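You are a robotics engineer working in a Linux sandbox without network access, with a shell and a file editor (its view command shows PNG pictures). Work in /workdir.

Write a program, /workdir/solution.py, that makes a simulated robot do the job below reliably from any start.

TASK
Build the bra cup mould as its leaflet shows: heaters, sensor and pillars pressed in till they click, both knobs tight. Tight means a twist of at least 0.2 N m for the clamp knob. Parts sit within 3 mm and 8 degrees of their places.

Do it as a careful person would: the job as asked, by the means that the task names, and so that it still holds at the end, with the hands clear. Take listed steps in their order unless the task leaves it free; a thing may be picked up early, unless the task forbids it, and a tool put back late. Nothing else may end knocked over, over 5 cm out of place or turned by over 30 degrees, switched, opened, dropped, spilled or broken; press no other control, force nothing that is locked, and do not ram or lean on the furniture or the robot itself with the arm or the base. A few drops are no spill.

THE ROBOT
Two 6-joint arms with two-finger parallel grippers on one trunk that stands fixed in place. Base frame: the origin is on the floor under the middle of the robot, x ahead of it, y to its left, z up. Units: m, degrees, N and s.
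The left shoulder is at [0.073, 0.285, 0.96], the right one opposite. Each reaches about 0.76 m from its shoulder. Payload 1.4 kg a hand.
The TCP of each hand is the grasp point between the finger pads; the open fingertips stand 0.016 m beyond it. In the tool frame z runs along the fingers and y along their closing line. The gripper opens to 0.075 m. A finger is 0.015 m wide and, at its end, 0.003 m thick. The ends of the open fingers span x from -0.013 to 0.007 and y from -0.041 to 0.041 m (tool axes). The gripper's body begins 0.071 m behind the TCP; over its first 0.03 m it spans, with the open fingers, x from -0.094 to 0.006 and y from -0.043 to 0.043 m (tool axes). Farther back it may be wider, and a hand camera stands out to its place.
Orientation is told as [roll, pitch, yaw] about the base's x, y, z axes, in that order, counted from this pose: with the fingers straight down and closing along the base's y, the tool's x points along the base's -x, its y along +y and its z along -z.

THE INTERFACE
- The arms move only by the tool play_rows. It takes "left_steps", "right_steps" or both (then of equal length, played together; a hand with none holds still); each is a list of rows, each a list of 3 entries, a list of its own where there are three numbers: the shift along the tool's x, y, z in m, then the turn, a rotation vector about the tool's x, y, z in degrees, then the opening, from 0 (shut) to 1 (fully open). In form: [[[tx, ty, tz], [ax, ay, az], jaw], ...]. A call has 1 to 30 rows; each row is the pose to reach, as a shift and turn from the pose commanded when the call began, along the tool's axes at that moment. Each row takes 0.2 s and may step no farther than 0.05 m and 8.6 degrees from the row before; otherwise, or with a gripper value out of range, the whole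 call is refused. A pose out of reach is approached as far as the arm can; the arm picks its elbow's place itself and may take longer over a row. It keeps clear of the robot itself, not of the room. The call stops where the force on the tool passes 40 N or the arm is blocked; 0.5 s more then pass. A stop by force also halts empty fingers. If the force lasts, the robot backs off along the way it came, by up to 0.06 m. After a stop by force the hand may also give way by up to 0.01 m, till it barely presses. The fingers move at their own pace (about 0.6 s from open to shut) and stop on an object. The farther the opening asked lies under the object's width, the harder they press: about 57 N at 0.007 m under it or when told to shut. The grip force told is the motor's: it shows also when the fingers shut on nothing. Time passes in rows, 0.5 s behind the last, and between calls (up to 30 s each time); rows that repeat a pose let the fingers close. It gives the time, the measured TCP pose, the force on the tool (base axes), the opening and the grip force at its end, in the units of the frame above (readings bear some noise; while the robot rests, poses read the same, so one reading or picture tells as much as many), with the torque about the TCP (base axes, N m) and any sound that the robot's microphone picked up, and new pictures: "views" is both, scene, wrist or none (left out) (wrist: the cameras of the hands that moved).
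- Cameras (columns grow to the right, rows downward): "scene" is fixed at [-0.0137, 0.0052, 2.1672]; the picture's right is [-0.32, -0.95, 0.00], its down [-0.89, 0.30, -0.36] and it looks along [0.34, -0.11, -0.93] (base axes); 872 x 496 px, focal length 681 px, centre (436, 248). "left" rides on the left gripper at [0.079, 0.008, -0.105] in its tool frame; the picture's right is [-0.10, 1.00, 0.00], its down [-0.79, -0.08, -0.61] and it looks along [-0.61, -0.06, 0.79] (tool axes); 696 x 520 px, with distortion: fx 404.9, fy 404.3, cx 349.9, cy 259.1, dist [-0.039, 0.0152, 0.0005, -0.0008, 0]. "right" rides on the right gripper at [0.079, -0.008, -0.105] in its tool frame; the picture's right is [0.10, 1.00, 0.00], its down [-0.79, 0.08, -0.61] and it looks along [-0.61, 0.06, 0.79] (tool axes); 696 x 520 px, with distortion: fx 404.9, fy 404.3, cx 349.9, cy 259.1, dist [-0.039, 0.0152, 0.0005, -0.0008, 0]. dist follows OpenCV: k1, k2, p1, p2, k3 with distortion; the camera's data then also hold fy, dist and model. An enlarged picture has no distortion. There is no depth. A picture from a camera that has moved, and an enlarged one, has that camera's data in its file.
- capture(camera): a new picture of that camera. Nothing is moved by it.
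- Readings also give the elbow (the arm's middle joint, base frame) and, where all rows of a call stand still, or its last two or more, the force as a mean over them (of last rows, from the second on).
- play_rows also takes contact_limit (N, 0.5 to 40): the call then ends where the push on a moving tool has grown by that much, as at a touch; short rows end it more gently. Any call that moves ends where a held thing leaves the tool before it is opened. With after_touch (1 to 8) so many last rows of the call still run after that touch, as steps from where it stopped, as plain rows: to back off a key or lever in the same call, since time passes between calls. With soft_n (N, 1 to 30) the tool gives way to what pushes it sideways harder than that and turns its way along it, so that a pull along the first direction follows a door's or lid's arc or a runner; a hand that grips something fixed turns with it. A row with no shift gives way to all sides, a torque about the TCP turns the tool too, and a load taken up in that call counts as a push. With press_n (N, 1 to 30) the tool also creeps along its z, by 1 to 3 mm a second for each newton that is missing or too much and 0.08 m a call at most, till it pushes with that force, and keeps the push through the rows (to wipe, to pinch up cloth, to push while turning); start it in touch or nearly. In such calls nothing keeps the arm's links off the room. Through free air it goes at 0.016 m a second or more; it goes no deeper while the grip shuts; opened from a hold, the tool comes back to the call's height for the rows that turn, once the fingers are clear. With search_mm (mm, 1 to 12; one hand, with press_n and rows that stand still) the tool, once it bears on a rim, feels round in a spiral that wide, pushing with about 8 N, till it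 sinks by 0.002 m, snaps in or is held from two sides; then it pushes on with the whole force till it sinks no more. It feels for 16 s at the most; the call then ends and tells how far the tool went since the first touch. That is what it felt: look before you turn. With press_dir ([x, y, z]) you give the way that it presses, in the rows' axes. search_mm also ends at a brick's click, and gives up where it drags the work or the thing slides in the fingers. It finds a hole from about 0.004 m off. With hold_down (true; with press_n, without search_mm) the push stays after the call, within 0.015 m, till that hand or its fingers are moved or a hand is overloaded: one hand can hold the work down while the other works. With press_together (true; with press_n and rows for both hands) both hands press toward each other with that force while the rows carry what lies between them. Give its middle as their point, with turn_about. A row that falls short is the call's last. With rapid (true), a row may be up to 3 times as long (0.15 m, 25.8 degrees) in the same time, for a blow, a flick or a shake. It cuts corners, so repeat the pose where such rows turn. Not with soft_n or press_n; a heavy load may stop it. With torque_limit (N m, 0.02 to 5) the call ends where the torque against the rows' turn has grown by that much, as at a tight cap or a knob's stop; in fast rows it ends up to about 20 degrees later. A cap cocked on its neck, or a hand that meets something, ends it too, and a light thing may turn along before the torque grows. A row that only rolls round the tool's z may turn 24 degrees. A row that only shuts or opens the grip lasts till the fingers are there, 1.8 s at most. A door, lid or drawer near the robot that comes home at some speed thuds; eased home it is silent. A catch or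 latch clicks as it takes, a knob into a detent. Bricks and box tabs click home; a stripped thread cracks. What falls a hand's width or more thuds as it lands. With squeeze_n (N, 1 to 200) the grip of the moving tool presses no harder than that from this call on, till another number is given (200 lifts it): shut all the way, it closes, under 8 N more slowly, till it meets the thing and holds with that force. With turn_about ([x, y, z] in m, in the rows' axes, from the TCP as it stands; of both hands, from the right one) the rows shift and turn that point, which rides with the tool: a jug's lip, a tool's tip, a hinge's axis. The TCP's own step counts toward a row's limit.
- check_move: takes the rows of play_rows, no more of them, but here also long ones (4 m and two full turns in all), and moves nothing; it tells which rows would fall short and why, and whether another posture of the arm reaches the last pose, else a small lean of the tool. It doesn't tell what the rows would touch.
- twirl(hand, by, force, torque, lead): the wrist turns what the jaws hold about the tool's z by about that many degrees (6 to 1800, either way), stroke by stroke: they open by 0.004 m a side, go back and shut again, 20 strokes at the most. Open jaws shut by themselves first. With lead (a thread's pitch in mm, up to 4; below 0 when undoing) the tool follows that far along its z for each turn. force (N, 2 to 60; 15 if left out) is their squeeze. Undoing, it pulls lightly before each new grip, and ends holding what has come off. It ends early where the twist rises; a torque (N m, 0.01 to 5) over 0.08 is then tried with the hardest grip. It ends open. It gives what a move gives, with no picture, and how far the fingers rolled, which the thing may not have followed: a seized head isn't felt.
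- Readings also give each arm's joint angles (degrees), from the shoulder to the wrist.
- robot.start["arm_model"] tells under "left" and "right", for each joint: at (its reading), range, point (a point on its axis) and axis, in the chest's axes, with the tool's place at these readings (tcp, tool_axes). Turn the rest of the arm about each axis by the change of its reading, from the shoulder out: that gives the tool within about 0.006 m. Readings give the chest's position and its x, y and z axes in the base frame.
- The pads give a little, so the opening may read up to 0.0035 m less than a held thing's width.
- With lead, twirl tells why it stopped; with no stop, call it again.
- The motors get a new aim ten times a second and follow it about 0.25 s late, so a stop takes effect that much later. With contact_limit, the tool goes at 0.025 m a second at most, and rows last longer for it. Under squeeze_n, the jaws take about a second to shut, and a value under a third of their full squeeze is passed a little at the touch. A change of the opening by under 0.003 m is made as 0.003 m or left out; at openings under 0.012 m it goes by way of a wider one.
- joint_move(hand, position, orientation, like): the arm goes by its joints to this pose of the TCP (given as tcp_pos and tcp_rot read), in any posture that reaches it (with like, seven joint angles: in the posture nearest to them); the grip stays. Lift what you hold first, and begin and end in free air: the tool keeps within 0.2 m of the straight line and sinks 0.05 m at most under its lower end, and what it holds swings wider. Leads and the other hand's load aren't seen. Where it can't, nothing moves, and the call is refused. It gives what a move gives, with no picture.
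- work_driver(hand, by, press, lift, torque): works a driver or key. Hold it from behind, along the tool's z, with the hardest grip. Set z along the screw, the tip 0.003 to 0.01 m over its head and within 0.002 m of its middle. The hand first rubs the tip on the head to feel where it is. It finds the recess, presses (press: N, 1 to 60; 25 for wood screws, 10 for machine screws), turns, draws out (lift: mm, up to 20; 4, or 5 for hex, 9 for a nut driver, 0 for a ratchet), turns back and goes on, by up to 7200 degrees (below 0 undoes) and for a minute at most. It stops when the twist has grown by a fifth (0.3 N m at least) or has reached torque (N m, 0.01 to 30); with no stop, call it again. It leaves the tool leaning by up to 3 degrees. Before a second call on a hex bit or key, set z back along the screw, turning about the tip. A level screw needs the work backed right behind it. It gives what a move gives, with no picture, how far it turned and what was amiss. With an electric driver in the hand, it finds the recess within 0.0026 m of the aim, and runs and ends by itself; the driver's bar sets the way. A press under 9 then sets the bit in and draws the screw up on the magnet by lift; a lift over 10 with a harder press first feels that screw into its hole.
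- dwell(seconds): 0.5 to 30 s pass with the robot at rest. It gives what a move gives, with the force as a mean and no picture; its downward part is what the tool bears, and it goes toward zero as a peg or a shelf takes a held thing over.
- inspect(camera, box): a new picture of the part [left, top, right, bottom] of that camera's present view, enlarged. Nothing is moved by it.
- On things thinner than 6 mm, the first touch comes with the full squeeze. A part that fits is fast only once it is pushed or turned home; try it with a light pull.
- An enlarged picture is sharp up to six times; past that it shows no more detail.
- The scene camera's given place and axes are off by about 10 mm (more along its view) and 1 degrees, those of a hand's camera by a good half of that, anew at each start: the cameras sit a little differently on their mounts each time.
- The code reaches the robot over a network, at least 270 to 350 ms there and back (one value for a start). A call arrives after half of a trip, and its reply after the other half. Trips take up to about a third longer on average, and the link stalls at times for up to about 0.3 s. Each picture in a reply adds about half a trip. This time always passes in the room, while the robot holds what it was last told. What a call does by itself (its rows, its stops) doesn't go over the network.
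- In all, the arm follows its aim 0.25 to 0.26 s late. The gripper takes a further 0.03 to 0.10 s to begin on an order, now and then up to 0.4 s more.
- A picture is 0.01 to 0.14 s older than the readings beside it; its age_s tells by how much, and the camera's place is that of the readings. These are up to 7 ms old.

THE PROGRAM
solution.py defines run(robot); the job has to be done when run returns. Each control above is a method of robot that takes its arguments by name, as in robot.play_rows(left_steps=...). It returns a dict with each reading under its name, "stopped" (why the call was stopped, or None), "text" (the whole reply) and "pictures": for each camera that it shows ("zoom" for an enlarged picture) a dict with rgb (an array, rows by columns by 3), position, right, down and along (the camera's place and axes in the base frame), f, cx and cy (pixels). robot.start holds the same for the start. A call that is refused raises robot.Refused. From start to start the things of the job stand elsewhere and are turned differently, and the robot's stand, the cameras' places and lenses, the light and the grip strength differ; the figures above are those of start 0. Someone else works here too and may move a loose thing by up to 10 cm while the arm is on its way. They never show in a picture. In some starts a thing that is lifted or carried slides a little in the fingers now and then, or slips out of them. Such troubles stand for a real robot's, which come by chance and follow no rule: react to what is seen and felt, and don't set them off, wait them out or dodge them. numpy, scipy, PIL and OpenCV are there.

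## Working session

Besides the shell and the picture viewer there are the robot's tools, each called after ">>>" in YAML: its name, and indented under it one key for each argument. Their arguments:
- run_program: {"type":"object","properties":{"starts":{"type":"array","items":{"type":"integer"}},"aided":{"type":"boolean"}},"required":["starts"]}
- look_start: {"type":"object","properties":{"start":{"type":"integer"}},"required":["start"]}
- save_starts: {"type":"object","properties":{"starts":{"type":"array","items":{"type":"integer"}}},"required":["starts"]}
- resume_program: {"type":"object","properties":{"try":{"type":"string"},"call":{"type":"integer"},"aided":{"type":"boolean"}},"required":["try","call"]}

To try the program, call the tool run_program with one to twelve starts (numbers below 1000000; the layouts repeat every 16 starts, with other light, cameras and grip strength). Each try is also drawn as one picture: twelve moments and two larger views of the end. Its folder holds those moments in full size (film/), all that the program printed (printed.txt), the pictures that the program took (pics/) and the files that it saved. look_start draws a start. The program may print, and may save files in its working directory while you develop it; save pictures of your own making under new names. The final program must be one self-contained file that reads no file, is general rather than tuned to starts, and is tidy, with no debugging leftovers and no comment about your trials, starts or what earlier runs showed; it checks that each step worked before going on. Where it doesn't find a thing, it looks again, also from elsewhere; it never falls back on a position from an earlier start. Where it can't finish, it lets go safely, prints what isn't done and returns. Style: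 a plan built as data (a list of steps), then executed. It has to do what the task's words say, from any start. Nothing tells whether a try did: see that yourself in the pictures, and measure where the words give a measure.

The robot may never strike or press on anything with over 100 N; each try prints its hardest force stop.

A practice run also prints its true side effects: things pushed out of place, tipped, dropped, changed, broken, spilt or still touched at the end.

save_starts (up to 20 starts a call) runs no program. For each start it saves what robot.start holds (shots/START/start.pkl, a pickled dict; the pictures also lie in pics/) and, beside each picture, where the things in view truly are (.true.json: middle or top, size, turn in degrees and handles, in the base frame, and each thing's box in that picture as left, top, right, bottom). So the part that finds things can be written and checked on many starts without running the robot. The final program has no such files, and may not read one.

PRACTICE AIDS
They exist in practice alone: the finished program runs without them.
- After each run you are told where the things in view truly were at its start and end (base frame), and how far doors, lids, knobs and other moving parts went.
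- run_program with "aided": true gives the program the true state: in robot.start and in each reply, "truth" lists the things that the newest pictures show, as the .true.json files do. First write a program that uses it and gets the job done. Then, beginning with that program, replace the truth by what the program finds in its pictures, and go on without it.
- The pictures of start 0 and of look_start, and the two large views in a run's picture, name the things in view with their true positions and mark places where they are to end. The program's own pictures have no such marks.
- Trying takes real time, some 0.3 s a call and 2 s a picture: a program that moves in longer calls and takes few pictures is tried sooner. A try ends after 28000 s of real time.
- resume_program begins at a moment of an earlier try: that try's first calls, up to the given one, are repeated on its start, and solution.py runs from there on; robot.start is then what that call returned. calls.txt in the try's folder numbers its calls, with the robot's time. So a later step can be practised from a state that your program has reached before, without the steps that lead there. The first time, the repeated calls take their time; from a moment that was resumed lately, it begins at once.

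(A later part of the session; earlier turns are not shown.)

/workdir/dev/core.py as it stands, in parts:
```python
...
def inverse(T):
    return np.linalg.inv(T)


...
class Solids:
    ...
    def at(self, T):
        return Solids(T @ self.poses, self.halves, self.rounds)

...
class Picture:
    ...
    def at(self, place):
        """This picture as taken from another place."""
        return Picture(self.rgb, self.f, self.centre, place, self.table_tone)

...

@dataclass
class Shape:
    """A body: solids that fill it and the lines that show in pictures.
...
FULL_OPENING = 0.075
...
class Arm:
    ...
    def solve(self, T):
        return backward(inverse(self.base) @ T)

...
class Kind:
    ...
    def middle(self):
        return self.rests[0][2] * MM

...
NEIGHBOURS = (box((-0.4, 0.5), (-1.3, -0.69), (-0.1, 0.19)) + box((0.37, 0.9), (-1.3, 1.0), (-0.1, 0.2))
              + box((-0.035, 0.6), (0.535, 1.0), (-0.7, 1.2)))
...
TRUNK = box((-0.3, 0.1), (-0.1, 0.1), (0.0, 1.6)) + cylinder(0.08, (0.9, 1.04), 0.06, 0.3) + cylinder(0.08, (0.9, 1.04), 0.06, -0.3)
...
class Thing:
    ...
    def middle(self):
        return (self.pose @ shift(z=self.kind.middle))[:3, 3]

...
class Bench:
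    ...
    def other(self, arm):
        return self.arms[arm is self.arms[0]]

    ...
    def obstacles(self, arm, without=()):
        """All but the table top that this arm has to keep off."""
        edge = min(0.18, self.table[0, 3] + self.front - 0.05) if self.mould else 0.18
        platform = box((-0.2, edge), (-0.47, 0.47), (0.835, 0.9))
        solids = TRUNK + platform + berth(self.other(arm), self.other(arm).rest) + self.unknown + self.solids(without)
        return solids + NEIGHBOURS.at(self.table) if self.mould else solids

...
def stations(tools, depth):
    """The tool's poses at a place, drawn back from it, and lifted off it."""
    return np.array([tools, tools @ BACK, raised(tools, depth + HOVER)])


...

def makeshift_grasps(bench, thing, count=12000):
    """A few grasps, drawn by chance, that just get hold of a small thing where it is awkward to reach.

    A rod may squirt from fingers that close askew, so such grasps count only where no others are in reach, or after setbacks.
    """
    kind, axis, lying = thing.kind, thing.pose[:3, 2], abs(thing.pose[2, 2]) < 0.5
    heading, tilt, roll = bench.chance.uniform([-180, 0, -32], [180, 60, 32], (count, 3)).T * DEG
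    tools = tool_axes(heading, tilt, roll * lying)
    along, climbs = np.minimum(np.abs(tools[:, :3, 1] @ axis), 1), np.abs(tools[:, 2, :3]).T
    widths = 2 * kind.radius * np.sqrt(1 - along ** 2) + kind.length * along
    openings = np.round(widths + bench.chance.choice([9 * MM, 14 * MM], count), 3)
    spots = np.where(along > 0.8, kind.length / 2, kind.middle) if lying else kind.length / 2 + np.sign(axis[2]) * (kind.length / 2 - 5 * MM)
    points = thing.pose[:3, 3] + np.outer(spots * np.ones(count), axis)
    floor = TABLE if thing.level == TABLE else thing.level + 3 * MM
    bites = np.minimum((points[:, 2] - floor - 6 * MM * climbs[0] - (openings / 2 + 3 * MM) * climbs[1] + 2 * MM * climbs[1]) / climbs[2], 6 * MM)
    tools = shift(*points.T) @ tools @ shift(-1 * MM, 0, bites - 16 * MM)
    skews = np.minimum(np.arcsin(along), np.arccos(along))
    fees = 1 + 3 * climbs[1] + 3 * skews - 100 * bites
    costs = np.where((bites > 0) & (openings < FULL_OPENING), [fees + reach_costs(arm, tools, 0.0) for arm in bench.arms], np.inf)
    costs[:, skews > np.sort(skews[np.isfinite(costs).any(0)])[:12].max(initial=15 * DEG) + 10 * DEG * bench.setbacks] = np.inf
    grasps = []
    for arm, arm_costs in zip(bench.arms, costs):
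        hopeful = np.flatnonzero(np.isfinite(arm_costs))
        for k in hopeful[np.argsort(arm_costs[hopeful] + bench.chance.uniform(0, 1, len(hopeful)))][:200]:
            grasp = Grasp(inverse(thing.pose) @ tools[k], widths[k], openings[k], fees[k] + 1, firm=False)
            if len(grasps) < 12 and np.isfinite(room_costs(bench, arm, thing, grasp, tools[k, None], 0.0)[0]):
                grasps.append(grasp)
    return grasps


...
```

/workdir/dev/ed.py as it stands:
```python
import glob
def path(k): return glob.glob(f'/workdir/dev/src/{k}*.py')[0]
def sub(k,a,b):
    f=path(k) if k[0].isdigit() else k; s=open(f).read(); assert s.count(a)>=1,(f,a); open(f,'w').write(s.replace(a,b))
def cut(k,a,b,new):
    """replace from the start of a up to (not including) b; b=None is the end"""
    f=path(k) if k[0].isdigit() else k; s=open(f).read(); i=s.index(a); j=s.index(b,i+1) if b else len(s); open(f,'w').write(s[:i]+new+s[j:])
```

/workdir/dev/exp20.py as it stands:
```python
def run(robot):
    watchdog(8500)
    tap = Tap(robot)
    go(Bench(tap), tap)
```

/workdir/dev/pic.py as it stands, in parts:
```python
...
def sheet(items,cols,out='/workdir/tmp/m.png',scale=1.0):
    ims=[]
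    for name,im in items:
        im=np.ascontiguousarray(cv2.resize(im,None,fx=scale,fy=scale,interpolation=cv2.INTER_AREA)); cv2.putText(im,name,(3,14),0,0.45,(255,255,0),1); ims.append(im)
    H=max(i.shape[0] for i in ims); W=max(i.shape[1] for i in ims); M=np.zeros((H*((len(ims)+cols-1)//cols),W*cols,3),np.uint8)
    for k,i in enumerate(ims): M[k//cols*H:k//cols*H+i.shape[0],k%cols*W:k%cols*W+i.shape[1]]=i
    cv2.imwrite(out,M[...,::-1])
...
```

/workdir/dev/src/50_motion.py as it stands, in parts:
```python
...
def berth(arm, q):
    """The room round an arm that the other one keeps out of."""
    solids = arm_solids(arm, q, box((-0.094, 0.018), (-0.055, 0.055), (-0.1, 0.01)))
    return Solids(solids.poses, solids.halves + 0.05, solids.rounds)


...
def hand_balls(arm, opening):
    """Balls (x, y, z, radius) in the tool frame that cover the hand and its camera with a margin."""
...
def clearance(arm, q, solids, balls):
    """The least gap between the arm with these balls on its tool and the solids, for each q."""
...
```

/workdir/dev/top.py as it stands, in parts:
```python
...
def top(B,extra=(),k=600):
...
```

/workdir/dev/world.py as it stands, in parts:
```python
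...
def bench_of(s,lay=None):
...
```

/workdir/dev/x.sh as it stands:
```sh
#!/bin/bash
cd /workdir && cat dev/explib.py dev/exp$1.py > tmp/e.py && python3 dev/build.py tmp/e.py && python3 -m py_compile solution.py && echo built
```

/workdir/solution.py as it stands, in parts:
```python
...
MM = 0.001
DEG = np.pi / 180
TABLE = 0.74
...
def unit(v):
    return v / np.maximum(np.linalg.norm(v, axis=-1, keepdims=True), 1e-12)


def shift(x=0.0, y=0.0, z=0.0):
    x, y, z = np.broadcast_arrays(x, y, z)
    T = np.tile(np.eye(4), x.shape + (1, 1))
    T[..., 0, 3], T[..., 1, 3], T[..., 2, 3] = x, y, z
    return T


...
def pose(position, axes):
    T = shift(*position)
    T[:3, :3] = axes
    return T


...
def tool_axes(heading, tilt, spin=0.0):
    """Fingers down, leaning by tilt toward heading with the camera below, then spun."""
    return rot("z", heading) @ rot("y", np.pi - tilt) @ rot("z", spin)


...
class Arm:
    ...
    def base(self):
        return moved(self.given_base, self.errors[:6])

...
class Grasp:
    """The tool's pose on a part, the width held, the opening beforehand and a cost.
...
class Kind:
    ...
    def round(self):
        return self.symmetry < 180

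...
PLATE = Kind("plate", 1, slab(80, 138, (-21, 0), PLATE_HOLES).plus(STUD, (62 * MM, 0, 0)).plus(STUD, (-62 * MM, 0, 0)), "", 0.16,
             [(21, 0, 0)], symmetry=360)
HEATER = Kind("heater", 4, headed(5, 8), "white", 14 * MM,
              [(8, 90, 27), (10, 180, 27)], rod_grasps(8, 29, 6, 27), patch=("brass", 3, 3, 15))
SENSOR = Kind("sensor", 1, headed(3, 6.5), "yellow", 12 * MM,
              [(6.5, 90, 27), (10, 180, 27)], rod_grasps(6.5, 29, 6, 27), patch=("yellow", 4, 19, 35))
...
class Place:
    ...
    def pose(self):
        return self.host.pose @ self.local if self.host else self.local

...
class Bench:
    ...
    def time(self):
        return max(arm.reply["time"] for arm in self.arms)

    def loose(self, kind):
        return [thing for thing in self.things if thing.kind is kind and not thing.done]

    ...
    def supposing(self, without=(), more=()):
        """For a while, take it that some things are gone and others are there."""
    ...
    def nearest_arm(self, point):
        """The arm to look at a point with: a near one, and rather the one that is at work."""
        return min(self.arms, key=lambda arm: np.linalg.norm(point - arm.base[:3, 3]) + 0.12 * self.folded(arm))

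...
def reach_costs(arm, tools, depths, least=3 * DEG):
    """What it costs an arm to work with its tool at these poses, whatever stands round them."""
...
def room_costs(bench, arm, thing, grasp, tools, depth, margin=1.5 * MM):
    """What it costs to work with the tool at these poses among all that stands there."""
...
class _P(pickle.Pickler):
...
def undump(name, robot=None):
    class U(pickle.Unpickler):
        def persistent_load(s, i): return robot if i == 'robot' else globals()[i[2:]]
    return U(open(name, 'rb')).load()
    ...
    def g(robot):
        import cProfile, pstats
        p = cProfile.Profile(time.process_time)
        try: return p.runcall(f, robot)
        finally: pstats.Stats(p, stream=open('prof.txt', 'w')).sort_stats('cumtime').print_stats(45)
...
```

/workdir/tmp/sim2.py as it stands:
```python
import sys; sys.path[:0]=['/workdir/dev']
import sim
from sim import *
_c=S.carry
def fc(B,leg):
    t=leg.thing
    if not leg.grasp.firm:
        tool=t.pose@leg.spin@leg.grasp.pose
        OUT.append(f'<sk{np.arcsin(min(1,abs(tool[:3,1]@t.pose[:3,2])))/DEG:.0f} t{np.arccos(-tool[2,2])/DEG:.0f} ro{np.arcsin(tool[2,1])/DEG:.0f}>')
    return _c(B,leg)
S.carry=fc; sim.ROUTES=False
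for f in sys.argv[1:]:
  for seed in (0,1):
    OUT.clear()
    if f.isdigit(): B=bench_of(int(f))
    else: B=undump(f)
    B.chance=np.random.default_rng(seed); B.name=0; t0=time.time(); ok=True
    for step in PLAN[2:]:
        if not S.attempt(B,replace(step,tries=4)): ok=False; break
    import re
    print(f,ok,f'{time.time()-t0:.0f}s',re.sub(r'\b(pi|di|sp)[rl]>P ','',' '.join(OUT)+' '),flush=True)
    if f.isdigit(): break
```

```bash
cd /workdir; cat > tmp/sk.py <<'E'
import sys; sys.path[:0]=['/workdir/dev']
from world import *
import solution as S
def study(B,t):
    kind=t.kind; axis=t.pose[:3,2]
    arm=B.nearest_arm(t.middle); rad=unit((t.middle-arm.base[:3,3])*[1,1,0])
    print(kind.name,(t.middle/MM).round(),'r',round(np.linalg.norm((t.middle-arm.base[:3,3])[:2]),3),'axis vs radial',round(np.arctan2(np.cross(rad,axis)[2],rad@axis)/DEG))
    n=100000; g=np.random.default_rng(0)
    heading,tilt,roll=g.uniform([-180,0,-32],[180,63,32],(n,3)).T*DEG
    tools=tool_axes(heading,tilt,roll)
    along,climbs=np.abs(tools[:,:3,1]@axis),np.abs(tools[:,2,:3]).T
    widths=2*kind.radius*np.sqrt(1-along**2)+kind.length*along
    openings=np.round(widths+9*MM,3)
    spots=np.where(along>0.8,kind.length/2,kind.middle)
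    points=t.pose[:3,3]+np.outer(spots,axis)
    bites=np.minimum((points[:,2]-TABLE-6*MM*climbs[0]-(openings/2+3*MM)*climbs[1]+2*MM*climbs[1])/climbs[2],6*MM)
    tools=shift(*points.T)@tools@shift(-1*MM,0,bites-16*MM)
    sk=np.arcsin(along)/DEG
    c=np.where(bites>0,reach_costs(arm,tools,0.0),np.inf); ok=np.flatnonzero(np.isfinite(c))[:1500]
    H=lambda k:np.histogram(sk[k],np.arange(0,91,10))[0]
    print(' reach',H(ok))
    for name,without in (('nothing',B.things),('plate only',[x for x in B.things if x.kind is not PLATE]),('no small',[x for x in B.things if x.kind.small]),('all',[])):
        with B.supposing(without):
            t0=time.time(); k=[k for k in ok if np.isfinite(room_costs(B,arm,t,Grasp(None,0,openings[k]),tools[k,None],0.0)[0])]
        print(' ',name,H(np.array(k,int)),round((time.time()-t0)/len(ok)*1000,1),'ms')
    k=ok[sk[ok].argmin()]; balls=hand_balls(arm,openings[k]); z=tools[k,2,:3]@balls[:,:3].T-balls[:,3]+tools[k,2,3]-TABLE
    print('  lowest ball',(balls[z.argmin()]/MM).round(1),round(z.min()/MM,1),(np.array([heading[k],tilt[k],roll[k]])/DEG).round())
B=undump('runs/052_start48/cp130.pkl')
for t in B.things:
    if t.kind is HEATER and np.linalg.norm((t.middle-B.arms[0].base[:3,3])[:2])>.675: study(B,t)
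B=bench_of(15); study(B,B.loose(SENSOR)[0])
from top import top
sheet([(0,top(undump('runs/052_start48/cp130.pkl'),k=600)),(15,top(B,k=600))],2)
E
python3 tmp/sk.py; sed -n 1,75p dev/src/50_motion.py; grep -n "def sheet" -A12 dev/off.py
```

```text
heater [ 682. -595.  748.] r 0.688 axis vs radial 65
 reach [  0   0  18  71 108 150 153 186 197]
  nothing [  0   0   2  18  51  88 102 103  86] 2.0 ms
  plate only [  0   0   2  18  51  88 102 103  86] 2.0 ms
  no small [0 0 2 4 0 0 0 0 0] 3.0 ms
  all [0 0 1 4 0 0 0 0 0] 4.3 ms
  lowest ball [ 103.2    0.2 -117.8    2.5] -17.0 [13. 61. -9.]
heater [ 737. -447.  748.] r 0.693 axis vs radial 151
 reach [203 160 174 130 123  41   2   0   0]
  nothing [ 0  0  2 38 37  2  0  0  0] 2.0 ms
  plate only [ 0  0  2 38 37  2  0  0  0] 2.0 ms
  no small [0 0 0 0 0 0 0 0 0] 2.9 ms
  all [0 0 0 0 0 0 0 0 0] 4.2 ms
  lowest ball [  7. -16.  16.   0.] -0.4 [-33.  51.  13.]
sensor [ 501. -136.  746.] r 0.47 axis vs radial 116
 reach [199 210 211 169 162 147 161 119 122]
  nothing [194 205 211 166 161 145 159 119 120] 2.6 ms
  plate only [ 0  0 19 63 79 53 30  7  1] 3.2 ms
  no small [ 0  0  1 45 71 22  1  0  0] 5.3 ms
  all [ 0  0  0  5 21  5  0  0  0] 8.3 ms
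  lowest ball [  7.  -14.5  16.    0. ] -0.1 [-39.  25.   5.]
# ------------------------------------------------------------------ moving clear of things

# A finger in slices along the tool's z: from, to, back edge, front edge and thickness, in mm.
FINGER_SLICES = np.array([(16, 11, -4, 7, 3.5), (11, 4, -8, 7, 5), (4, -6, -13, 8, 8), (-6, -18, -20, 9, 11),
                          (-18, -30, -29, 10, 15), (-30, -42, -42, 12, 19), (-42, -51, -64, 13, 22),
                          (-51, -66, -93, 15, 26)])


def hand_solids(opening):
    """Fingers and gripper body in the tool frame."""
    solids = box((-0.094, 0.018), (-0.05, 0.05), (-0.1, -0.066))
    for high, low, back, front, thick in FINGER_SLICES * MM:
        for sense in (-1, 1):
            solids += box((back, front), sorted([sense * opening / 2, sense * (opening / 2 + thick)]), (low, high))
    return solids


def camera_solids(arm):
    return box((-0.01, 0.01), (-0.01, 0.01), (-0.024, 0)).at(arm.given_mount)


def arm_solids(arm, q, hand):
    """Boxes round an arm's links and its camera, with those of its hand."""
    shoulder, elbow, pitch, yaw, tcp = (arm.base @ T for T in link_frames(q))
    thick = (-0.036, 0.036)
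    return (box(thick, thick, (0, UPPER_ARM + 0.03)).at(shoulder) + box((-0.06, 0.036), thick, (-0.03, FOREARM + 0.03)).at(elbow)
            + box(thick, thick, (-0.03, WRIST + 0.03)).at(pitch) + box((-0.03, 0.03), (-0.03, 0.03), (-0.03, 0.07)).at(yaw)
            + (hand + camera_solids(arm) + box((-0.02, 0.08), (-0.012, 0.012), (-0.13, -0.112))).at(tcp))


def berth(arm, q):
    """The room round an arm that the other one keeps out of."""
    solids = arm_solids(arm, q, box((-0.094, 0.018), (-0.055, 0.055), (-0.1, 0.01)))
    return Solids(solids.poses, solids.halves + 0.05, solids.rounds)


def skin(solids, spacing=9 * MM):
    """Points that cover the surface of some solids."""
    points = []
    for T, half, is_round in zip(solids.poses, solids.halves, solids.rounds):
        local = np.stack(grid(*[np.linspace(-1, 1, int(2 * h / spacing) + 2) for h in half]), 1)
        local = local[np.abs(local).max(1) > 0.999]
        if is_round:
            local[:, :2] = unit(local[:, :2]) * np.abs(local[:, :2]).max(1, keepdims=True)
        points.append(apply(T, local * half))
    return np.concatenate(points)


@lru_cache(maxsize=64)
def hand_balls(arm, opening):
    """Balls (x, y, z, radius) in the tool frame that cover the hand and its camera with a margin."""
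    points = np.unique(np.round(skin(hand_solids(opening), 14 * MM) / (2 * MM)), axis=0, return_index=True)[1]
    points = skin(hand_solids(opening), 14 * MM)[points]
    camera = camera_solids(arm)
    rod = np.linspace(camera.poses[0, :3, 3], [-0.02, 0, -0.122], 9)[1:]
    motor = np.linspace([-HAND_OFFSET, 0, -0.11], [-HAND_OFFSET, 0, -HAND_LENGTH], 4)
    return np.vstack([np.c_[group, np.broadcast_to(radius, len(group))] for group, radius in (
        (points, np.clip(-0.03 * points[:, 2], 0, 3 * MM)), (skin(camera, 0.02), 2.5 * MM), (rod, 0.012), (motor, 0.036))])


def laden_balls(arm, opening):
    """The hand's balls with those of the thing that it holds."""
    if not arm.held:
        return hand_balls(arm, opening)
    load = skin(arm.held.kind.shape.solids.at(inverse(arm.grasp.pose)), max(9 * MM, arm.held.kind.size / 6))
    return np.r_[hand_balls(arm, opening), np.c_[load, np.zeros(len(load))]]


def lowest(arm, q, balls):
    """The height of the lowest of the tool's balls, for each q."""
    tcp = arm.base @ forward(q)
    return np.min(tcp[..., 2, :3] @ balls[:, :3].T - balls[:, 3], -1) + tcp[..., 2, 3]


def clearance(arm, q, solids, balls):Traceback (most recent call last):
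  File "/workdir/tmp/sk.py", line 33, in <module>
    sheet([(0,top(undump('runs/052_start48/cp130.pkl'),k=600)),(15,top(B,k=600))],2)
    ~~~~~^^^^^^^^^^^^^^^^^^^^^^^^^^^^^^^^^^^^^^^^^^^^^^^^^^^^^^^^^^^^^^^^^^^^^^^^^^^
  File "/workdir/dev/pic.py", line 6, in sheet
    im=np.ascontiguousarray(cv2.resize(im,None,fx=scale,fy=scale,interpolation=cv2.INTER_AREA)); cv2.putText(im,name,(3,14),0,0.45,(255,255,0),1); ims.append(im)
                                                                                                 ~~~~~~~~~~~^^^^^^^^^^^^^^^^^^^^^^^^^^^^^^^^^^^^^
cv2.error: OpenCV(4.12.0) :-1: error: (-5:Bad argument) in function 'putText'
> Overload resolution failed:
>  - Can't convert object to 'str' for 'text'
>  - Can't convert object to 'str' for 'text'
```

```bash
cd /workdir; sed -n 75,90p dev/src/50_motion.py; cat > tmp/sk2.py <<'E'
import sys; sys.path[:0]=['/workdir/dev']
from world import *
B=undump('runs/052_start48/cp130.pkl'); arm=B.arms[0]
t=[t for t in B.things if t.kind is HEATER and np.linalg.norm(t.middle[:2]-[.737,-.447])<.01][0]
tool=shift(*t.middle)@tool_axes(-33*DEG,51*DEG,13*DEG)@shift(-.001,0,-.0142)
q=arm.solve(stations(tool,0.0)); balls=hand_balls(arm,0.025)
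for name,s in (('leaflet',B.leaflet),('neigh',NEIGHBOURS.at(B.table)),('trunk',TRUNK),('berth',berth(B.arms[1],B.arms[1].rest)),('unknown',B.unknown),('all',B.obstacles(arm,B.things))):
    if len(s.poses): print(name,(clearance(arm,q,s,balls)/MM).round(1))
print(B.leaflet.poses.round(3),B.leaflet.halves, B.table.round(3))
from top import top
sheet([('0',top(B,k=600)),('15',top(bench_of(15),k=600))],2)
E
python3 tmp/sk2.py; cat dev/pic.py
```

```text
def clearance(arm, q, solids, balls):
    """The least gap between the arm with these balls on its tool and the solids, for each q."""
    _, elbow, pitch, yaw, tcp = (arm.base @ T for T in link_frames(q))
    links = np.stack([yaw[:, :3, 3]] + [pitch[:, :3, 3] * (1 - k) + elbow[:, :3, 3] * k for k in (0, 0.2, 0.4, 0.6)], 1)
    points = np.concatenate([apply(tcp, balls[:, :3]), links], 1)
    radii = np.r_[balls[:, 3], np.full(links.shape[1], 0.04)]
    gaps = np.empty(points.shape[:2])
    for group, far in ((radii < 0.01, 0.035), (radii >= 0.01, 0.07)):
        gaps[:, group] = solids.distance(points[:, group], far) - radii[group]
    return gaps.min(1)


JOINT_WEIGHTS = np.array([0.55, 0.55, 0.4, 0.3, 0.3, 0.25])  # about how far each joint moves the hand


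def joint_path(corners, stride=0.03):
leaflet [-24.   -8.9 -18.8]
neigh [30. 30. 30.]
trunk [30. 30. 30.]
berth [30. 30. 30.]
all [-24.   -8.9 -18.8]
[[[ 0.87 -0.01  0.49  0.78]
  [ 0.01  1.    0.01 -0.17]
  [-0.49  0.    0.87  0.83]
  [ 0.    0.    0.    1.  ]]] [[0.07 0.21 0.15]] [[ 1.   -0.01  0.    0.48]
 [ 0.01  1.    0.   -0.18]
 [ 0.    0.    1.    0.76]
 [ 0.    0.    0.    1.  ]]
import sys; sys.path[:0]=['/workdir']
from solution import *
def sheet(items,cols,out='/workdir/tmp/m.png',scale=1.0):
    ims=[]
    for name,im in items:
        im=np.ascontiguousarray(cv2.resize(im,None,fx=scale,fy=scale,interpolation=cv2.INTER_AREA)); cv2.putText(im,name,(3,14),0,0.45,(255,255,0),1); ims.append(im)
    H=max(i.shape[0] for i in ims); W=max(i.shape[1] for i in ims); M=np.zeros((H*((len(ims)+cols-1)//cols),W*cols,3),np.uint8)
    for k,i in enumerate(ims): M[k//cols*H:k//cols*H+i.shape[0],k%cols*W:k%cols*W+i.shape[1]]=i
    cv2.imwrite(out,M[...,::-1])
if __name__=='__main__':
    sheet([(f.split('/')[-1],undump(f).rgb) for f in sys.argv[3:]],int(sys.argv[1]),scale=float(sys.argv[2]))
```

View /workdir/tmp/m.png

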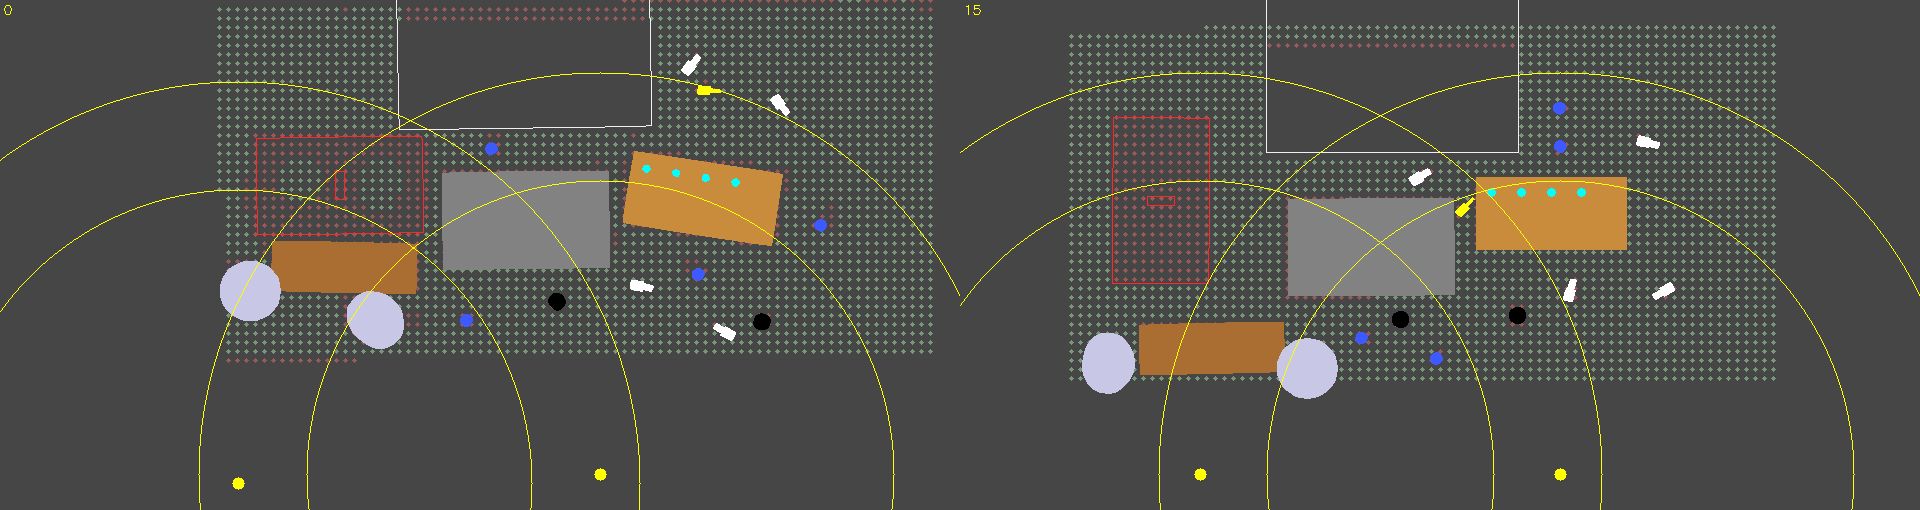

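```bash
cd /workdir; cat > tmp/ed1.py <<'E'
import sys; sys.path[:0]=['/workdir/dev']
from ed import *
cut('70','def makeshift_grasps','@dataclass\nclass Leg','''def draw_grasps(bench, thing, count):
    """Tool poses, drawn by chance, that just get hold of a small thing, with their widths, their fees and their risks.

    The risk is that a rod squirts away from flat fingers that close askew; such fingers reach a little farther.
    """
    kind, axis, lying = thing.kind, thing.pose[:3, 2], abs(thing.pose[2, 2]) < 0.5
    heading, tilt, roll = bench.chance.uniform([-180, 0, -32], [180, 60, 32], (count, 3)).T * DEG
    tools = tool_axes(heading, tilt, roll * lying)
    along, climbs = np.minimum(np.abs(tools[:, :3, 1] @ axis), 1), np.abs(tools[:, 2, :3]).T
    across = np.sqrt(1 - along ** 2)
    widths = 2 * kind.radius * across + kind.length * along
    openings = np.round(widths + bench.chance.choice([9 * MM, 14 * MM], count), 3)
    spots = np.where(along > 0.8, kind.length / 2, kind.middle) if lying else kind.length / 2 + np.sign(axis[2]) * (kind.length / 2 - 5 * MM)
    points = thing.pose[:3, 3] + np.outer(spots * np.ones(count), axis) + 9 * MM * (along * across)[:, None] * tools[:, :3, 2] * [1, 1, 0]
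    floor = TABLE if thing.level == TABLE else thing.level + 3 * MM
    bites = np.minimum((points[:, 2] - floor - 6 * MM * climbs[0] - (openings / 2 + MM) * climbs[1]) / climbs[2], 6 * MM)
    risks = np.arcsin(np.minimum(along, across)) * np.sin(tilt)
    fees = np.where((bites > 0) & (openings < FULL_OPENING), 2 + 3 * climbs[1] + 2 * along * across + 3 * risks - 100 * bites, np.inf)
    return shift(*points.T) @ tools @ shift(-1 * MM, 0, bites - 16 * MM), widths, openings, fees, risks


def makeshift_grasps(bench, thing):
    """A few grasps for a small thing where it is awkward to reach: as safe as the fixed things allow, or less so after setbacks."""
    tools, widths, openings, fees, risks = draw_grasps(bench, thing, 20000)
    costs = np.array([fees + reach_costs(arm, tools, 0.0) for arm in bench.arms])
    costs[np.cumsum(np.isfinite(costs), 1) > 1200] = np.inf

    def grasp(k):
        return Grasp(inverse(thing.pose) @ tools[k], widths[k], openings[k], fees[k], firm=False)

    def first_with_room(order, count):
        sides, ks = np.nonzero(np.isfinite(costs))
        return list(itertools.islice((ks[n] for n in np.argsort(order[sides, ks])[:400] if np.isfinite(
            room_costs(bench, bench.arms[sides[n]], thing, grasp(ks[n]), tools[ks[n], None], 0.0)[0])), count))

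    with bench.supposing([other for other in bench.things if not other.done]):
        safest = first_with_room(np.broadcast_to(risks, costs.shape), 6)
    costs[:, risks > (risks[safest].max(initial=12 * DEG) if safest else np.inf) + 8 * DEG * bench.setbacks] = np.inf
    return [grasp(k) for k in first_with_room(costs + bench.chance.uniform(0, 1, costs.shape), 12)]


''')
E
python3 tmp/ed1.py; dev/x.sh 20; (timeout 560 python3 tmp/sim2.py runs/052_start48/cp130.pkl runs/051_start48/cp138.pkl runs/049_start32/cp129.pkl runs/049_start19/cp115.pkl 0 1  > tmp/s1.txt 2>&1 &  timeout 560 python3 tmp/sim2.py 15 2 3 4 5 6 7 8 9 10 11 12 13 14 > tmp/s2.txt 2>&1; wait); cat tmp/s1.txt tmp/s2.txt
```

```text
2995 lines
built
runs/052_start48/cp130.pkl True 54s DRAG[-32.   0.] <sk83 t51 ro5> heR>t(7) <sk89 t36 ro-0> heR>t <sk52 t54 ro-2> heR>t(9) her>P(6) her>r(11) her>P her>t her>P(6) her>t her>P <sk80 t43 ro1> seR>t(13) ser>P knr>t frl>t frr>P knr>P [20] knr>P [20] 
runs/052_start48/cp130.pkl True 40s DRAG[-32.   0.] <sk86 t50 ro4> heR>t(7) <sk53 t54 ro-4> heR>t(10) her>P her>r(11) her>P her>t her>P(6) <sk89 t24 ro-1> heR>t her>P(6) <sk85 t44 ro0> seR>t(13) ser>P knr>t frl>t frr>P knr>P [20] knr>P [20] 
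runs/051_start48/cp138.pkl True 70s pir>t(10) pir>r <sk75 t47 ro6> heR>t(9) DRAG[-32.   0.] pir>r <sk33 t51 ro3> heR>t(9) her>P her>r her>P her>P(8) her>t her>P <sk77 t43 ro-0> seR>t(12) ser>P(6) frr>P(6) knr>P [20] knr>P [20] 
runs/051_start48/cp138.pkl True 51s DRAG[-32.   0.] <sk88 t52 ro2> heR>t(6) pir>t(10) <sk30 t53 ro4> heR>t(10) her>P(8) her>r her>P her>t her>P her>t her>P <sk79 t42 ro-2> seR>t(11) ser>P frr>P(6) knr>P [20] knr>P [20] 
runs/049_start32/cp129.pkl True 40s DRAG[-32.   0.] pir>t(9) <sk35 t51 ro-2> heR>t(9) <sk77 t53 ro6> heR>t(7) her>P her>r her>P her>P(8) her>t her>P <sk84 t42 ro1> seR>t(12) ser>P frr>P(6) knr>P [20] knr>P [20] 
runs/049_start32/cp129.pkl True 38s DRAG[-32.   0.] pir>t(9) <sk31 t52 ro9> heR>t(10) <sk79 t51 ro7> heR>t(8) her>P her>r her>P her>P(8) her>t her>P <sk86 t42 ro-3> seR>t(13) ser>P frr>P(6) knr>P [20] knr>P [20] 
runs/049_start19/cp115.pkl True 24s <sk85 t49 ro4> heR>t(8) her>P(7) her>t her>P(6) hel>P(7) <sk79 t34 ro-4> heR>t(13) her>P ser>t ser>P frl>P knr>P [20] knr>P [20] 
runs/049_start19/cp115.pkl True 32s <sk88 t51 ro2> heR>t(7) her>P(7) her>t her>P(6) hel>P(7) <sk80 t31 ro-2> heR>t(12) her>P ser>t ser>P frl>P knr>P [20] knr>P [20] 
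0 True 48s DRAG[-32.   0.] pir>t(9) <sk23 t52 ro9> heR>t(10) DRAG[-20.   0.] <sk82 t52 ro5> heR>t(8) her>P her>r her>P her>P(7) <sk89 t28 ro-1> heR>t(11) her>P(7) <sk80 t44 ro-1> seR>t(13) ser>P frr>P knr>P [20] knr>P [20] 
1 True 24s hel>t(11) hel>P(6) her>t her>P(7) her>t her>P(6) <sk87 t19 ro-1> heR>t her>P(6) ser>P pir>p <sk0 t41 ro0> spR>t frl>P knl>P [9] knr>P [20] 
15 True 46s her>t hel>P her>t her>P(6) <sk83 t22 ro1> heR>t hel>P <sk87 t23 ro0> heR>t her>P <sk55 t6 ro2> seR>t(12) ser>P frl>P knr>P [20] knr>P [20] 
2 True 26s her>r(14) her>P(7) her>t her>P(6) her>t her>P(6) her>t her>P ser>P(6) pir>P(6) pir>P(6) pir>P(6) pir>P(6) knr>t frl>t frr>P knr>P [11] knr>P [20] 
3 True 45s knr>t DRAG[-45.   0.] <sk81 t54 ro6> heR>t(7) her>t her>P(6) her>t her>P(7) <sk89 t20 ro0> heR>t hel>P <sk89 t36 ro1> heR>t(12) her>P(6) ser>t ser>P frl>P knr>P [20] knr>P [20] 
4 True 21s hel>t hel>P(7) her>t her>P(6) her>t hel>P her>t her>P ser>t ser>P(6) pir>P(7) frl>P knr>P [6] knr>P [20] 
5 True 26s her>P(6) her>t her>P(7) her>t hel>P her>t(11) her>P(6) ser>t ser>P dir>P(6) <sk0 t43 ro10> spR>t frl>t frr>P knr>P [20] knr>P [20] 
6 True 31s her>t hel>P her>P(7) hel>t hel>P <sk83 t27 ro7> heR>t(13) her>P(6) <sk1 t14 ro1> seR>t ser>P frl>P knr>P [20] knr>P [20] 
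7 True 34s knr>t hel>P her>p her>P her>t her>P(6) <sk5 t7 ro1> heR>t(11) her>P <sk88 t28 ro-1> seR>t ser>P frl>P knr>P [20] knr>P [20] 
8 True 44s knl>t her>t hel>P her>P(6) <sk81 t43 ro-4> heR>t(13) hel>P pir>t(9) pir>t(8) <sk2 t31 ro-2> heR>t(13) her>P(8) sel>P pir>p frl>P knl>P [20] knl>P [20] 
9 True 36s DRAG[-39. -23.] pir>t(9) <sk88 t44 ro0> heR>t her>p(13) her>P(6) her>t her>P(6) her>t her>P <sk89 t35 ro-0> heR>t her>P ser>t ser>P(6) pir>P(6) spr>P(7) <sk0 t55 ro0> spR>t frl>t frr>P knr>P [12] knr>P [20] 
10 True 36s her>t her>P her>t(12) her>r her>P <sk87 t32 ro3> heR>t(12) hel>P(6) <sk77 t12 ro6> heR>t(12) her>P(6) ser>t(12) ser>t ser>P frl>P knr>P [20] knr>P [20] 
11 True 31s her>t hel>P her>t her>P(6) <sk87 t4 ro2> heR>t(14) her>t hel>P <sk2 t28 ro1> heR>t(12) her>P(6) ser>t ser>P pir>P(6) frl>P knr>P [17] knr>P [20] 
12 True 67s pir>t(9) DRAG[-28. -16.] DRAG[-10.  17.] <sk79 t51 ro0> heR>t(8) her>t her>P(6) her>t(13) her>p her>P her>t her>P her>t her>P(6) ser>t ser>P frl>P knr>P [20] knr>P [20] 
13 True 23s hel>P(7) her>t her>P(6) her>t hel>P her>t her>P <sk86 t33 ro1> seR>t(12) ser>P(6) frl>P knr>P [20] knr>P [20] 
14 True 20s her>t(11) hel>P(6) her>t her>P(6) hel>P her>t her>P ser>P(7) pir>P(7) <sk0 t54 ro0> spR>t frl>P knr>P [6] knr>P [20] 
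```

```bash
cd /workdir; python3 - <<'E'
import sys; sys.path[:0]=['/workdir/dev']
from ed import *
sub('70','costs.shape), 6)','costs.shape), 3)')
E
grep -n "first_with_room" dev/src/70_planning.py; cat dev/explib.py
```

```text
126:    def first_with_room(order, count):
132:        safest = first_with_room(np.broadcast_to(risks, costs.shape), 3)
134:    return [grasp(k) for k in first_with_room(costs + bench.chance.uniform(0, 1, costs.shape), 12)]
def resume(robot, n, run):
    tap = Tap(robot, n); B = upgrade(undump(f'/workdir/runs/{run}/cp{n}.pkl', tap)); return tap, B, B.arms[0], B.arms[1]
```

```bash
cd /workdir; cat dev/build.py; ls dev; cat dev/tail*.py dev/harness*.py dev/devlib*.py 2>/dev/null | head -150
```

```text
"""build.py [tail.py] -> dev build; build.py final -> solution.py without the dev lines"""
import sys,glob
parts=[open(f).read().strip('\n') for f in sorted(glob.glob('/workdir/dev/src/*.py'))]
text='\n\n\n'.join(parts)+'\n'
open('/workdir/dev/core.py','w').write(text)
if sys.argv[1:]==['final']: text=''.join(l for l in text.splitlines(True) if not l.rstrip().endswith('# dev'))
elif len(sys.argv)>1: text+='\n\n'+open('/workdir/dev/devtail.py').read()+'\n\n'+open(sys.argv[1]).read()
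open('/workdir/solution.py','w').write(text)
print(len(text.splitlines()),'lines')
__pycache__
aims.py
aimv.py
build.py
calib.py
core.py
crop.py
data.py
det1.py
det2.py
det3.py
det3.sh
det4.py
det5.py
devtail.py
dims.py
dry.py
ed.py
exp1.py
exp10.py
exp11.py
exp12.py
exp13.py
exp14.py
exp15.py
exp16.py
exp17.py
exp18.py
exp19.py
exp2.py
exp20.py
exp21.py
exp22.py
exp23.py
exp3.py
exp4.py
exp5.py
exp6.py
exp7.py
exp8.py
exp9.py
exp_survey.py
explib.py
feas.py
gone.py
held.py
heldev.py
hostfail.py
hov.py
kin.py
lab.py
layouts.py
lg.sh
mc.py
mont.py
off.py
ov.py
pic.py
pk.py
pk2.py
seatev.py
seg.py
sim.py
src
src_046
src_047
src_048
src_049
src_050
src_051
sum.py
top.py
tr.py
truth.py
v.py
vis0.py
vs.py
world.py
x.sh
```

```bash
cd /workdir; cat dev/devtail.py; cat dev/sum.py; df -h /workdir | tail -1; du -sh runs
```

```text
# ---- development aids (never in the final program)
import pickle, os, time, sys, traceback
np.set_printoptions(precision=2, suppress=True, linewidth=200)
def watchdog(seconds):
    import threading, signal
    def bark():
        time.sleep(seconds); print('WATCHDOG', flush=True); os.kill(os.getpid(), signal.SIGINT); time.sleep(10); os._exit(3)
    threading.Thread(target=bark, daemon=True).start()
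class Tap:
    """counts and logs calls"""
    def __init__(s, robot, n=0):
        s.robot, s.n, s.start, s.Refused = robot, n, robot.start, robot.Refused
        s.truth = robot.start.get('truth'); s.f = open('log.txt', 'a'); s.t0=time.time()
    def __getattr__(s, name):
        def call(**k):
            r = getattr(s.robot, name)(**k); s.n += 1
            if r.get('truth'): s.truth = r['truth']
            if r.get('truth') and r.get('pictures'):
                with open('truth.pkl', 'ab') as f: pickle.dump((s.n, r['truth']), f)
            h = k.get('hand') or ('left' if 'left_steps' in k else 'right')
            if 'time' in r:
                extra = ' | '.join(l for l in r['text'].split('\n') if not l.startswith(('left_', 'right_', 'chest', 'time', 'stops so far', 'truth')) and 'joints allow a turn' not in l)[:400]
                s.f.write(f"   #{s.n} t{r['time']} {name} {h[0]} n{len(k.get(h+'_steps',[]))} p{r[h+'_tcp_pos']} F{r[h+'_wrist_force']} w{r[h+'_width']} g{r[h+'_grasp_force']} {extra}\n")
            else: s.f.write(f"   #{s.n} {name} {k}\n")
            s.f.flush()
            return r
        return call
def log(*a):
    with open('log.txt', 'a') as f: print(*a, file=f)
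def mm(twist): return (np.asarray(twist) / np.repeat([MM, DEG], 3)).round(1)
class _P(pickle.Pickler):
    def persistent_id(s, o):
        if isinstance(o, Tap): return 'robot'
        if isinstance(o, type) and globals().get(o.__name__) is o and o.__module__==__name__: return 'g:' + o.__name__
        if type(o).__name__ == 'Kind': return 'g:' + next(k for k, v in globals().items() if v is o)
def dump(obj, name):
    with open(name, 'wb') as f: _P(f).dump(obj)
def undump(name, robot=None):
    class U(pickle.Unpickler):
        def persistent_load(s, i): return robot if i == 'robot' else globals()[i[2:]]
    return U(open(name, 'rb')).load()
def checkpoint(bench, tap):
    dump(bench, f'cp{tap.n}.pkl'); log('CHECKPOINT', tap.n)
def keep(picture, name):
    dump((cv2.imencode('.jpg', picture.rgb, [1, 96])[1], picture.f, picture.centre, picture.place, picture.screen, picture.table_tone), name + '.pic')
def unkeep(name):
    j, f, c, place, screen, *tone = undump(name)
    return Picture(cv2.imdecode(j, 1), f, c, place, *tone).cover(screen)
def overlay(picture, items, name, scale=1, crop=None):
    im = cv2.resize(picture.rgb, None, fx=scale, fy=scale, interpolation=cv2.INTER_CUBIC); allp=[]
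    for shape, T in items:
        px = shape.trace(picture, T)[1]; allp.append(px)
        for u in px: cv2.circle(im, tuple(int(v) for v in ((u + 0.5) * scale - 0.5) * 8), 4, (0, 255, 0), -1, cv2.LINE_AA, 3)
    if crop:
        c=np.concatenate(allp); c=((c.min(0)+c.max(0))/2*scale).astype(int); a=np.maximum(c-crop,0); im=im[a[1]:a[1]+2*crop,a[0]:a[0]+2*crop]
    cv2.imwrite(name, im[..., ::-1])

cv2.setNumThreads(1)
def rss():
    import resource
    return resource.getrusage(resource.RUSAGE_SELF).ru_maxrss // 1024
def profiled(f):
    def g(robot):
        import cProfile, pstats
        p = cProfile.Profile(time.process_time)
        try: return p.runcall(f, robot)
        finally: pstats.Stats(p, stream=open('prof.txt', 'w')).sort_stats('cumtime').print_stats(45)
    return g

def upgrade(B):
    for a in B.arms:
        if not hasattr(a, 'rest'):
            a.rest = watching_posture(a, B.mould.middle); a.origin = None
            a.table_tone = np.median(B.table_tones[a.side], 0) if len(B.table_tones[a.side]) else np.zeros(3)
            B.table_tones[a.side] = [np.reshape(B.table_tones[a.side], (-1, 3))]
    if not hasattr(B, 'setbacks'):
        B.setbacks, B.troubled = 0, False
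        for t in B.things: t.sure = t.done or t.merit > 1.05
    return B
def light_dump(B, name):
    keep_ = B.last_pictures, B.table_tones, B.spots, B.bare
    B.last_pictures = B.table_tones = B.spots = B.bare = None
    try: dump(B, name)
    finally: B.last_pictures, B.table_tones, B.spots, B.bare = keep_
def note_aim(B, arm, place):
    B.aim = arm, place; light_dump(B, f'aim{arm.robot.n}.pkl'); del B.aim

def note_trouble(B, step, e):
    tap = B.arms[0].robot
    log('TROUBLE', tap.n, step.name, ':', e, '@', '>'.join(f.name for f in traceback.extract_tb(e.__traceback__)[1:])); dump(B, f'end{tap.n}.pkl')
    if not isinstance(e, Trouble):
        log('CRASH', traceback.format_exc())
        if STOP_ON_CRASH: print('CRASH', traceback.format_exc()[-300:]); raise SystemExit
    B.troubles = getattr(B, 'troubles', 0) + 1
    B.not_home = getattr(B, 'not_home', 0) + ('not home' in str(e))
    if B.troubles > MAX_TROUBLES or B.not_home > 2 and not B.fitted(HEATER): print('TOO MANY'); raise SystemExit
MAX_TROUBLES = 14
STOP_ON_CRASH = True
def go(B, tap, first=0, last=99, tries=15):
    for step in PLAN[first:last]:
        if step.action is fit_part and B.fitted(step.arguments[0]) >= step.arguments[1]: continue
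        log('STEP', step.name, tap.n, 'cpu', round(time.process_time()), 'wall', round(time.time() - tap.t0), 'MB', rss_now(), rss())
        try: ok = attempt(B, replace(step, tries=min(step.tries, tries)))
        except Exception:
            log('CRASH', traceback.format_exc()); print('CRASH', traceback.format_exc()[-300:]); dump(B, f'end{tap.n}.pkl'); return False
        checkpoint(B, tap)
        if not ok:
            print('FAILED', step.name); log('FAILED', step.name); return False
    print('END', tap.n, 'cpu', round(time.process_time()), 'MB', rss()); log('END', tap.n, round(time.time() - tap.t0)); return True

DROPS = []   # kinds whose next carry ends in a drop (practice only)
def inject_drops(seed):
    g = np.random.default_rng(seed); steer = Bench.steer
    def dropping(B, arm, goals, opening):
        if arm.held and DROPS and arm.held.kind is DROPS[0] and arm.held.host is None and arm.loaded and getattr(arm, 'fresh', False):
            path = route(arm, arm.joints, goals[0], B.obstacles(arm), laden_balls(arm, arm.width), B.chance)
            if path is not None:
                DROPS.pop(0); arm.follow(path[:max(2, int(len(path) * g.uniform(0.0, 0.25)))])
                log('DROP', arm.held.kind.name, arm.robot.n, (held_pose(arm)[:3, 3] / MM).round())
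                arm.grip(min(arm.width + 0.012, 0.075)); arm.grip(0)
                arm.width = 0.0
                raise Trouble(f'the {arm.held.kind.name} has slipped out (injected)')
        arm.fresh = False
        return steer(B, arm, goals, opening)
    Bench.steer = dropping
    lift_ = globals()['lift']
    def lifting(B, arm):
        lift_(B, arm); arm.fresh = True
    globals()['lift'] = lifting
def limit_searches(calls):
    search, look = Bench.search, Bench.look
    def searching(B, kind, near=None):
        B.search_from = B.arms[0].robot.n; log('SEARCH', kind.name, B.search_from)
        try: return search(B, kind, near)
        finally: log('SEARCHED', kind.name, B.arms[0].robot.n - B.search_from, 'missing', B.missing(kind)); B.search_from = None
    def looking(B, arm):
        if getattr(B, 'search_from', None) and arm.robot.n - B.search_from > calls: raise GiveUp
        return look(B, arm)
    Bench.search, Bench.look = searching, looking
class GiveUp(BaseException): pass
"""one line per carry: dev/sum.py RUN [from] [to]"""
import sys,re
L=open(f'/workdir/runs/{sys.argv[1]}/log.txt').read().split('\n'); a,b=(int(v) for v in (sys.argv[2:4] or (0,99999)))
out='';n=0;pk=[]
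def nums(l): return [float(v) for v in re.findall(r'-?\d+\.?\d*',l)]
def flush():
    global out,pk
    if pk: out+=f' pecks {pk[-1][0]:.0f}'; pk=[]
for l in L:
    if l.startswith('   #'): n=int(l.split()[0][1:]); continue
    if not a<=n<=b: continue
    w=l.split()
    if not w: continue
    if w[0]=='peck': pk.append(nums(l)); continue
    flush()
    if w[0]=='seize': out+=f'\n#{n} {w[1]} {w[2][0]} tilt{w[-1]}'
    elif w[0]=='held': v=nums(l); out+=f' H{v[0]}'+(f'({max(map(abs,v[2:5])):.0f}mm,{max(map(abs,v[5:8])):.0f}d)' if max(map(abs,v[2:8]))>2.5 else '')
    elif w[0]=='host' and out and 'put' not in out.split('\n')[-1]: v=nums(l); out+=f' h{v[0]}'+(f'({max(map(abs,v[2:5])):.0f}mm)' if max(map(abs,v[2:5]))>3 else '')
    elif w[0]=='press': out+=f' p{w[1]}'
    elif w[0]=='put': out+=f' put{w[3]} {" ".join(w[5:])}'
    elif w[0] in('pressed','sits','drag','stray','locate'): out+=' | '+re.sub(r'[][ ]+',' ',l)[:34]
    elif w[0]=='TROUBLE': out+=f' !!{n} '+l.split(' : ')[1].split('@')[0].replace('the commanded pose is now the measured one','')[-45:]
flush(); print(out)
/dev/vda        252G   18G   64G  23% /
17G	runs
```

```bash
cd /workdir; dev/x.sh 20; timeout 200 python3 tmp/sim2.py runs/052_start48/cp130.pkl; cp -r dev/src dev/src_053
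grep -h "^END" runs/049*/log.txt
```

```text
2995 lines
built
runs/052_start48/cp130.pkl True 51s DRAG[-32.   0.] <sk83 t51 ro5> heR>t(7) pir>t(9) <sk31 t50 ro6> heR>t(10) her>P(6) her>r(11) her>P her>t her>P(6) <sk87 t25 ro2> heR>t her>P(6) <sk80 t43 ro-1> seR>t(13) ser>P(6) knr>t frl>t frr>P knr>P [20] knr>P [20] 
runs/052_start48/cp130.pkl True 66s DRAG[-32.   0.] <sk86 t50 ro4> heR>t(7) pir>t(9) pir>t(7) <sk89 t22 ro-1> heR>t <sk34 t51 ro2> heR>t(9) her>P her>r(11) her>P her>t her>P(6) her>t her>P <sk79 t43 ro-4> seR>t(13) ser>P pir>t(11) knr>t frl>t frr>P knr>P [20] knr>P [20] 
END 908 6408
END 1024 8001
END 766 5724
END 842 5870
END 861 6394
END 802 6045
END 1170 8201
END 821 6033
END 756 5756
END 790 5849
END 784 5725
```

```bash
cd /workdir; sed -i 's/watchdog(8500)/watchdog(8900)/' dev/exp20.py; dev/x.sh 20; tail -5 solution.py
```

```text
2995 lines
built
    tap = Tap(robot, n); B = upgrade(undump(f'/workdir/runs/{run}/cp{n}.pkl', tap)); return tap, B, B.arms[0], B.arms[1]
def run(robot):
    watchdog(8900)
    tap = Tap(robot)
    go(Bench(tap), tap)
```

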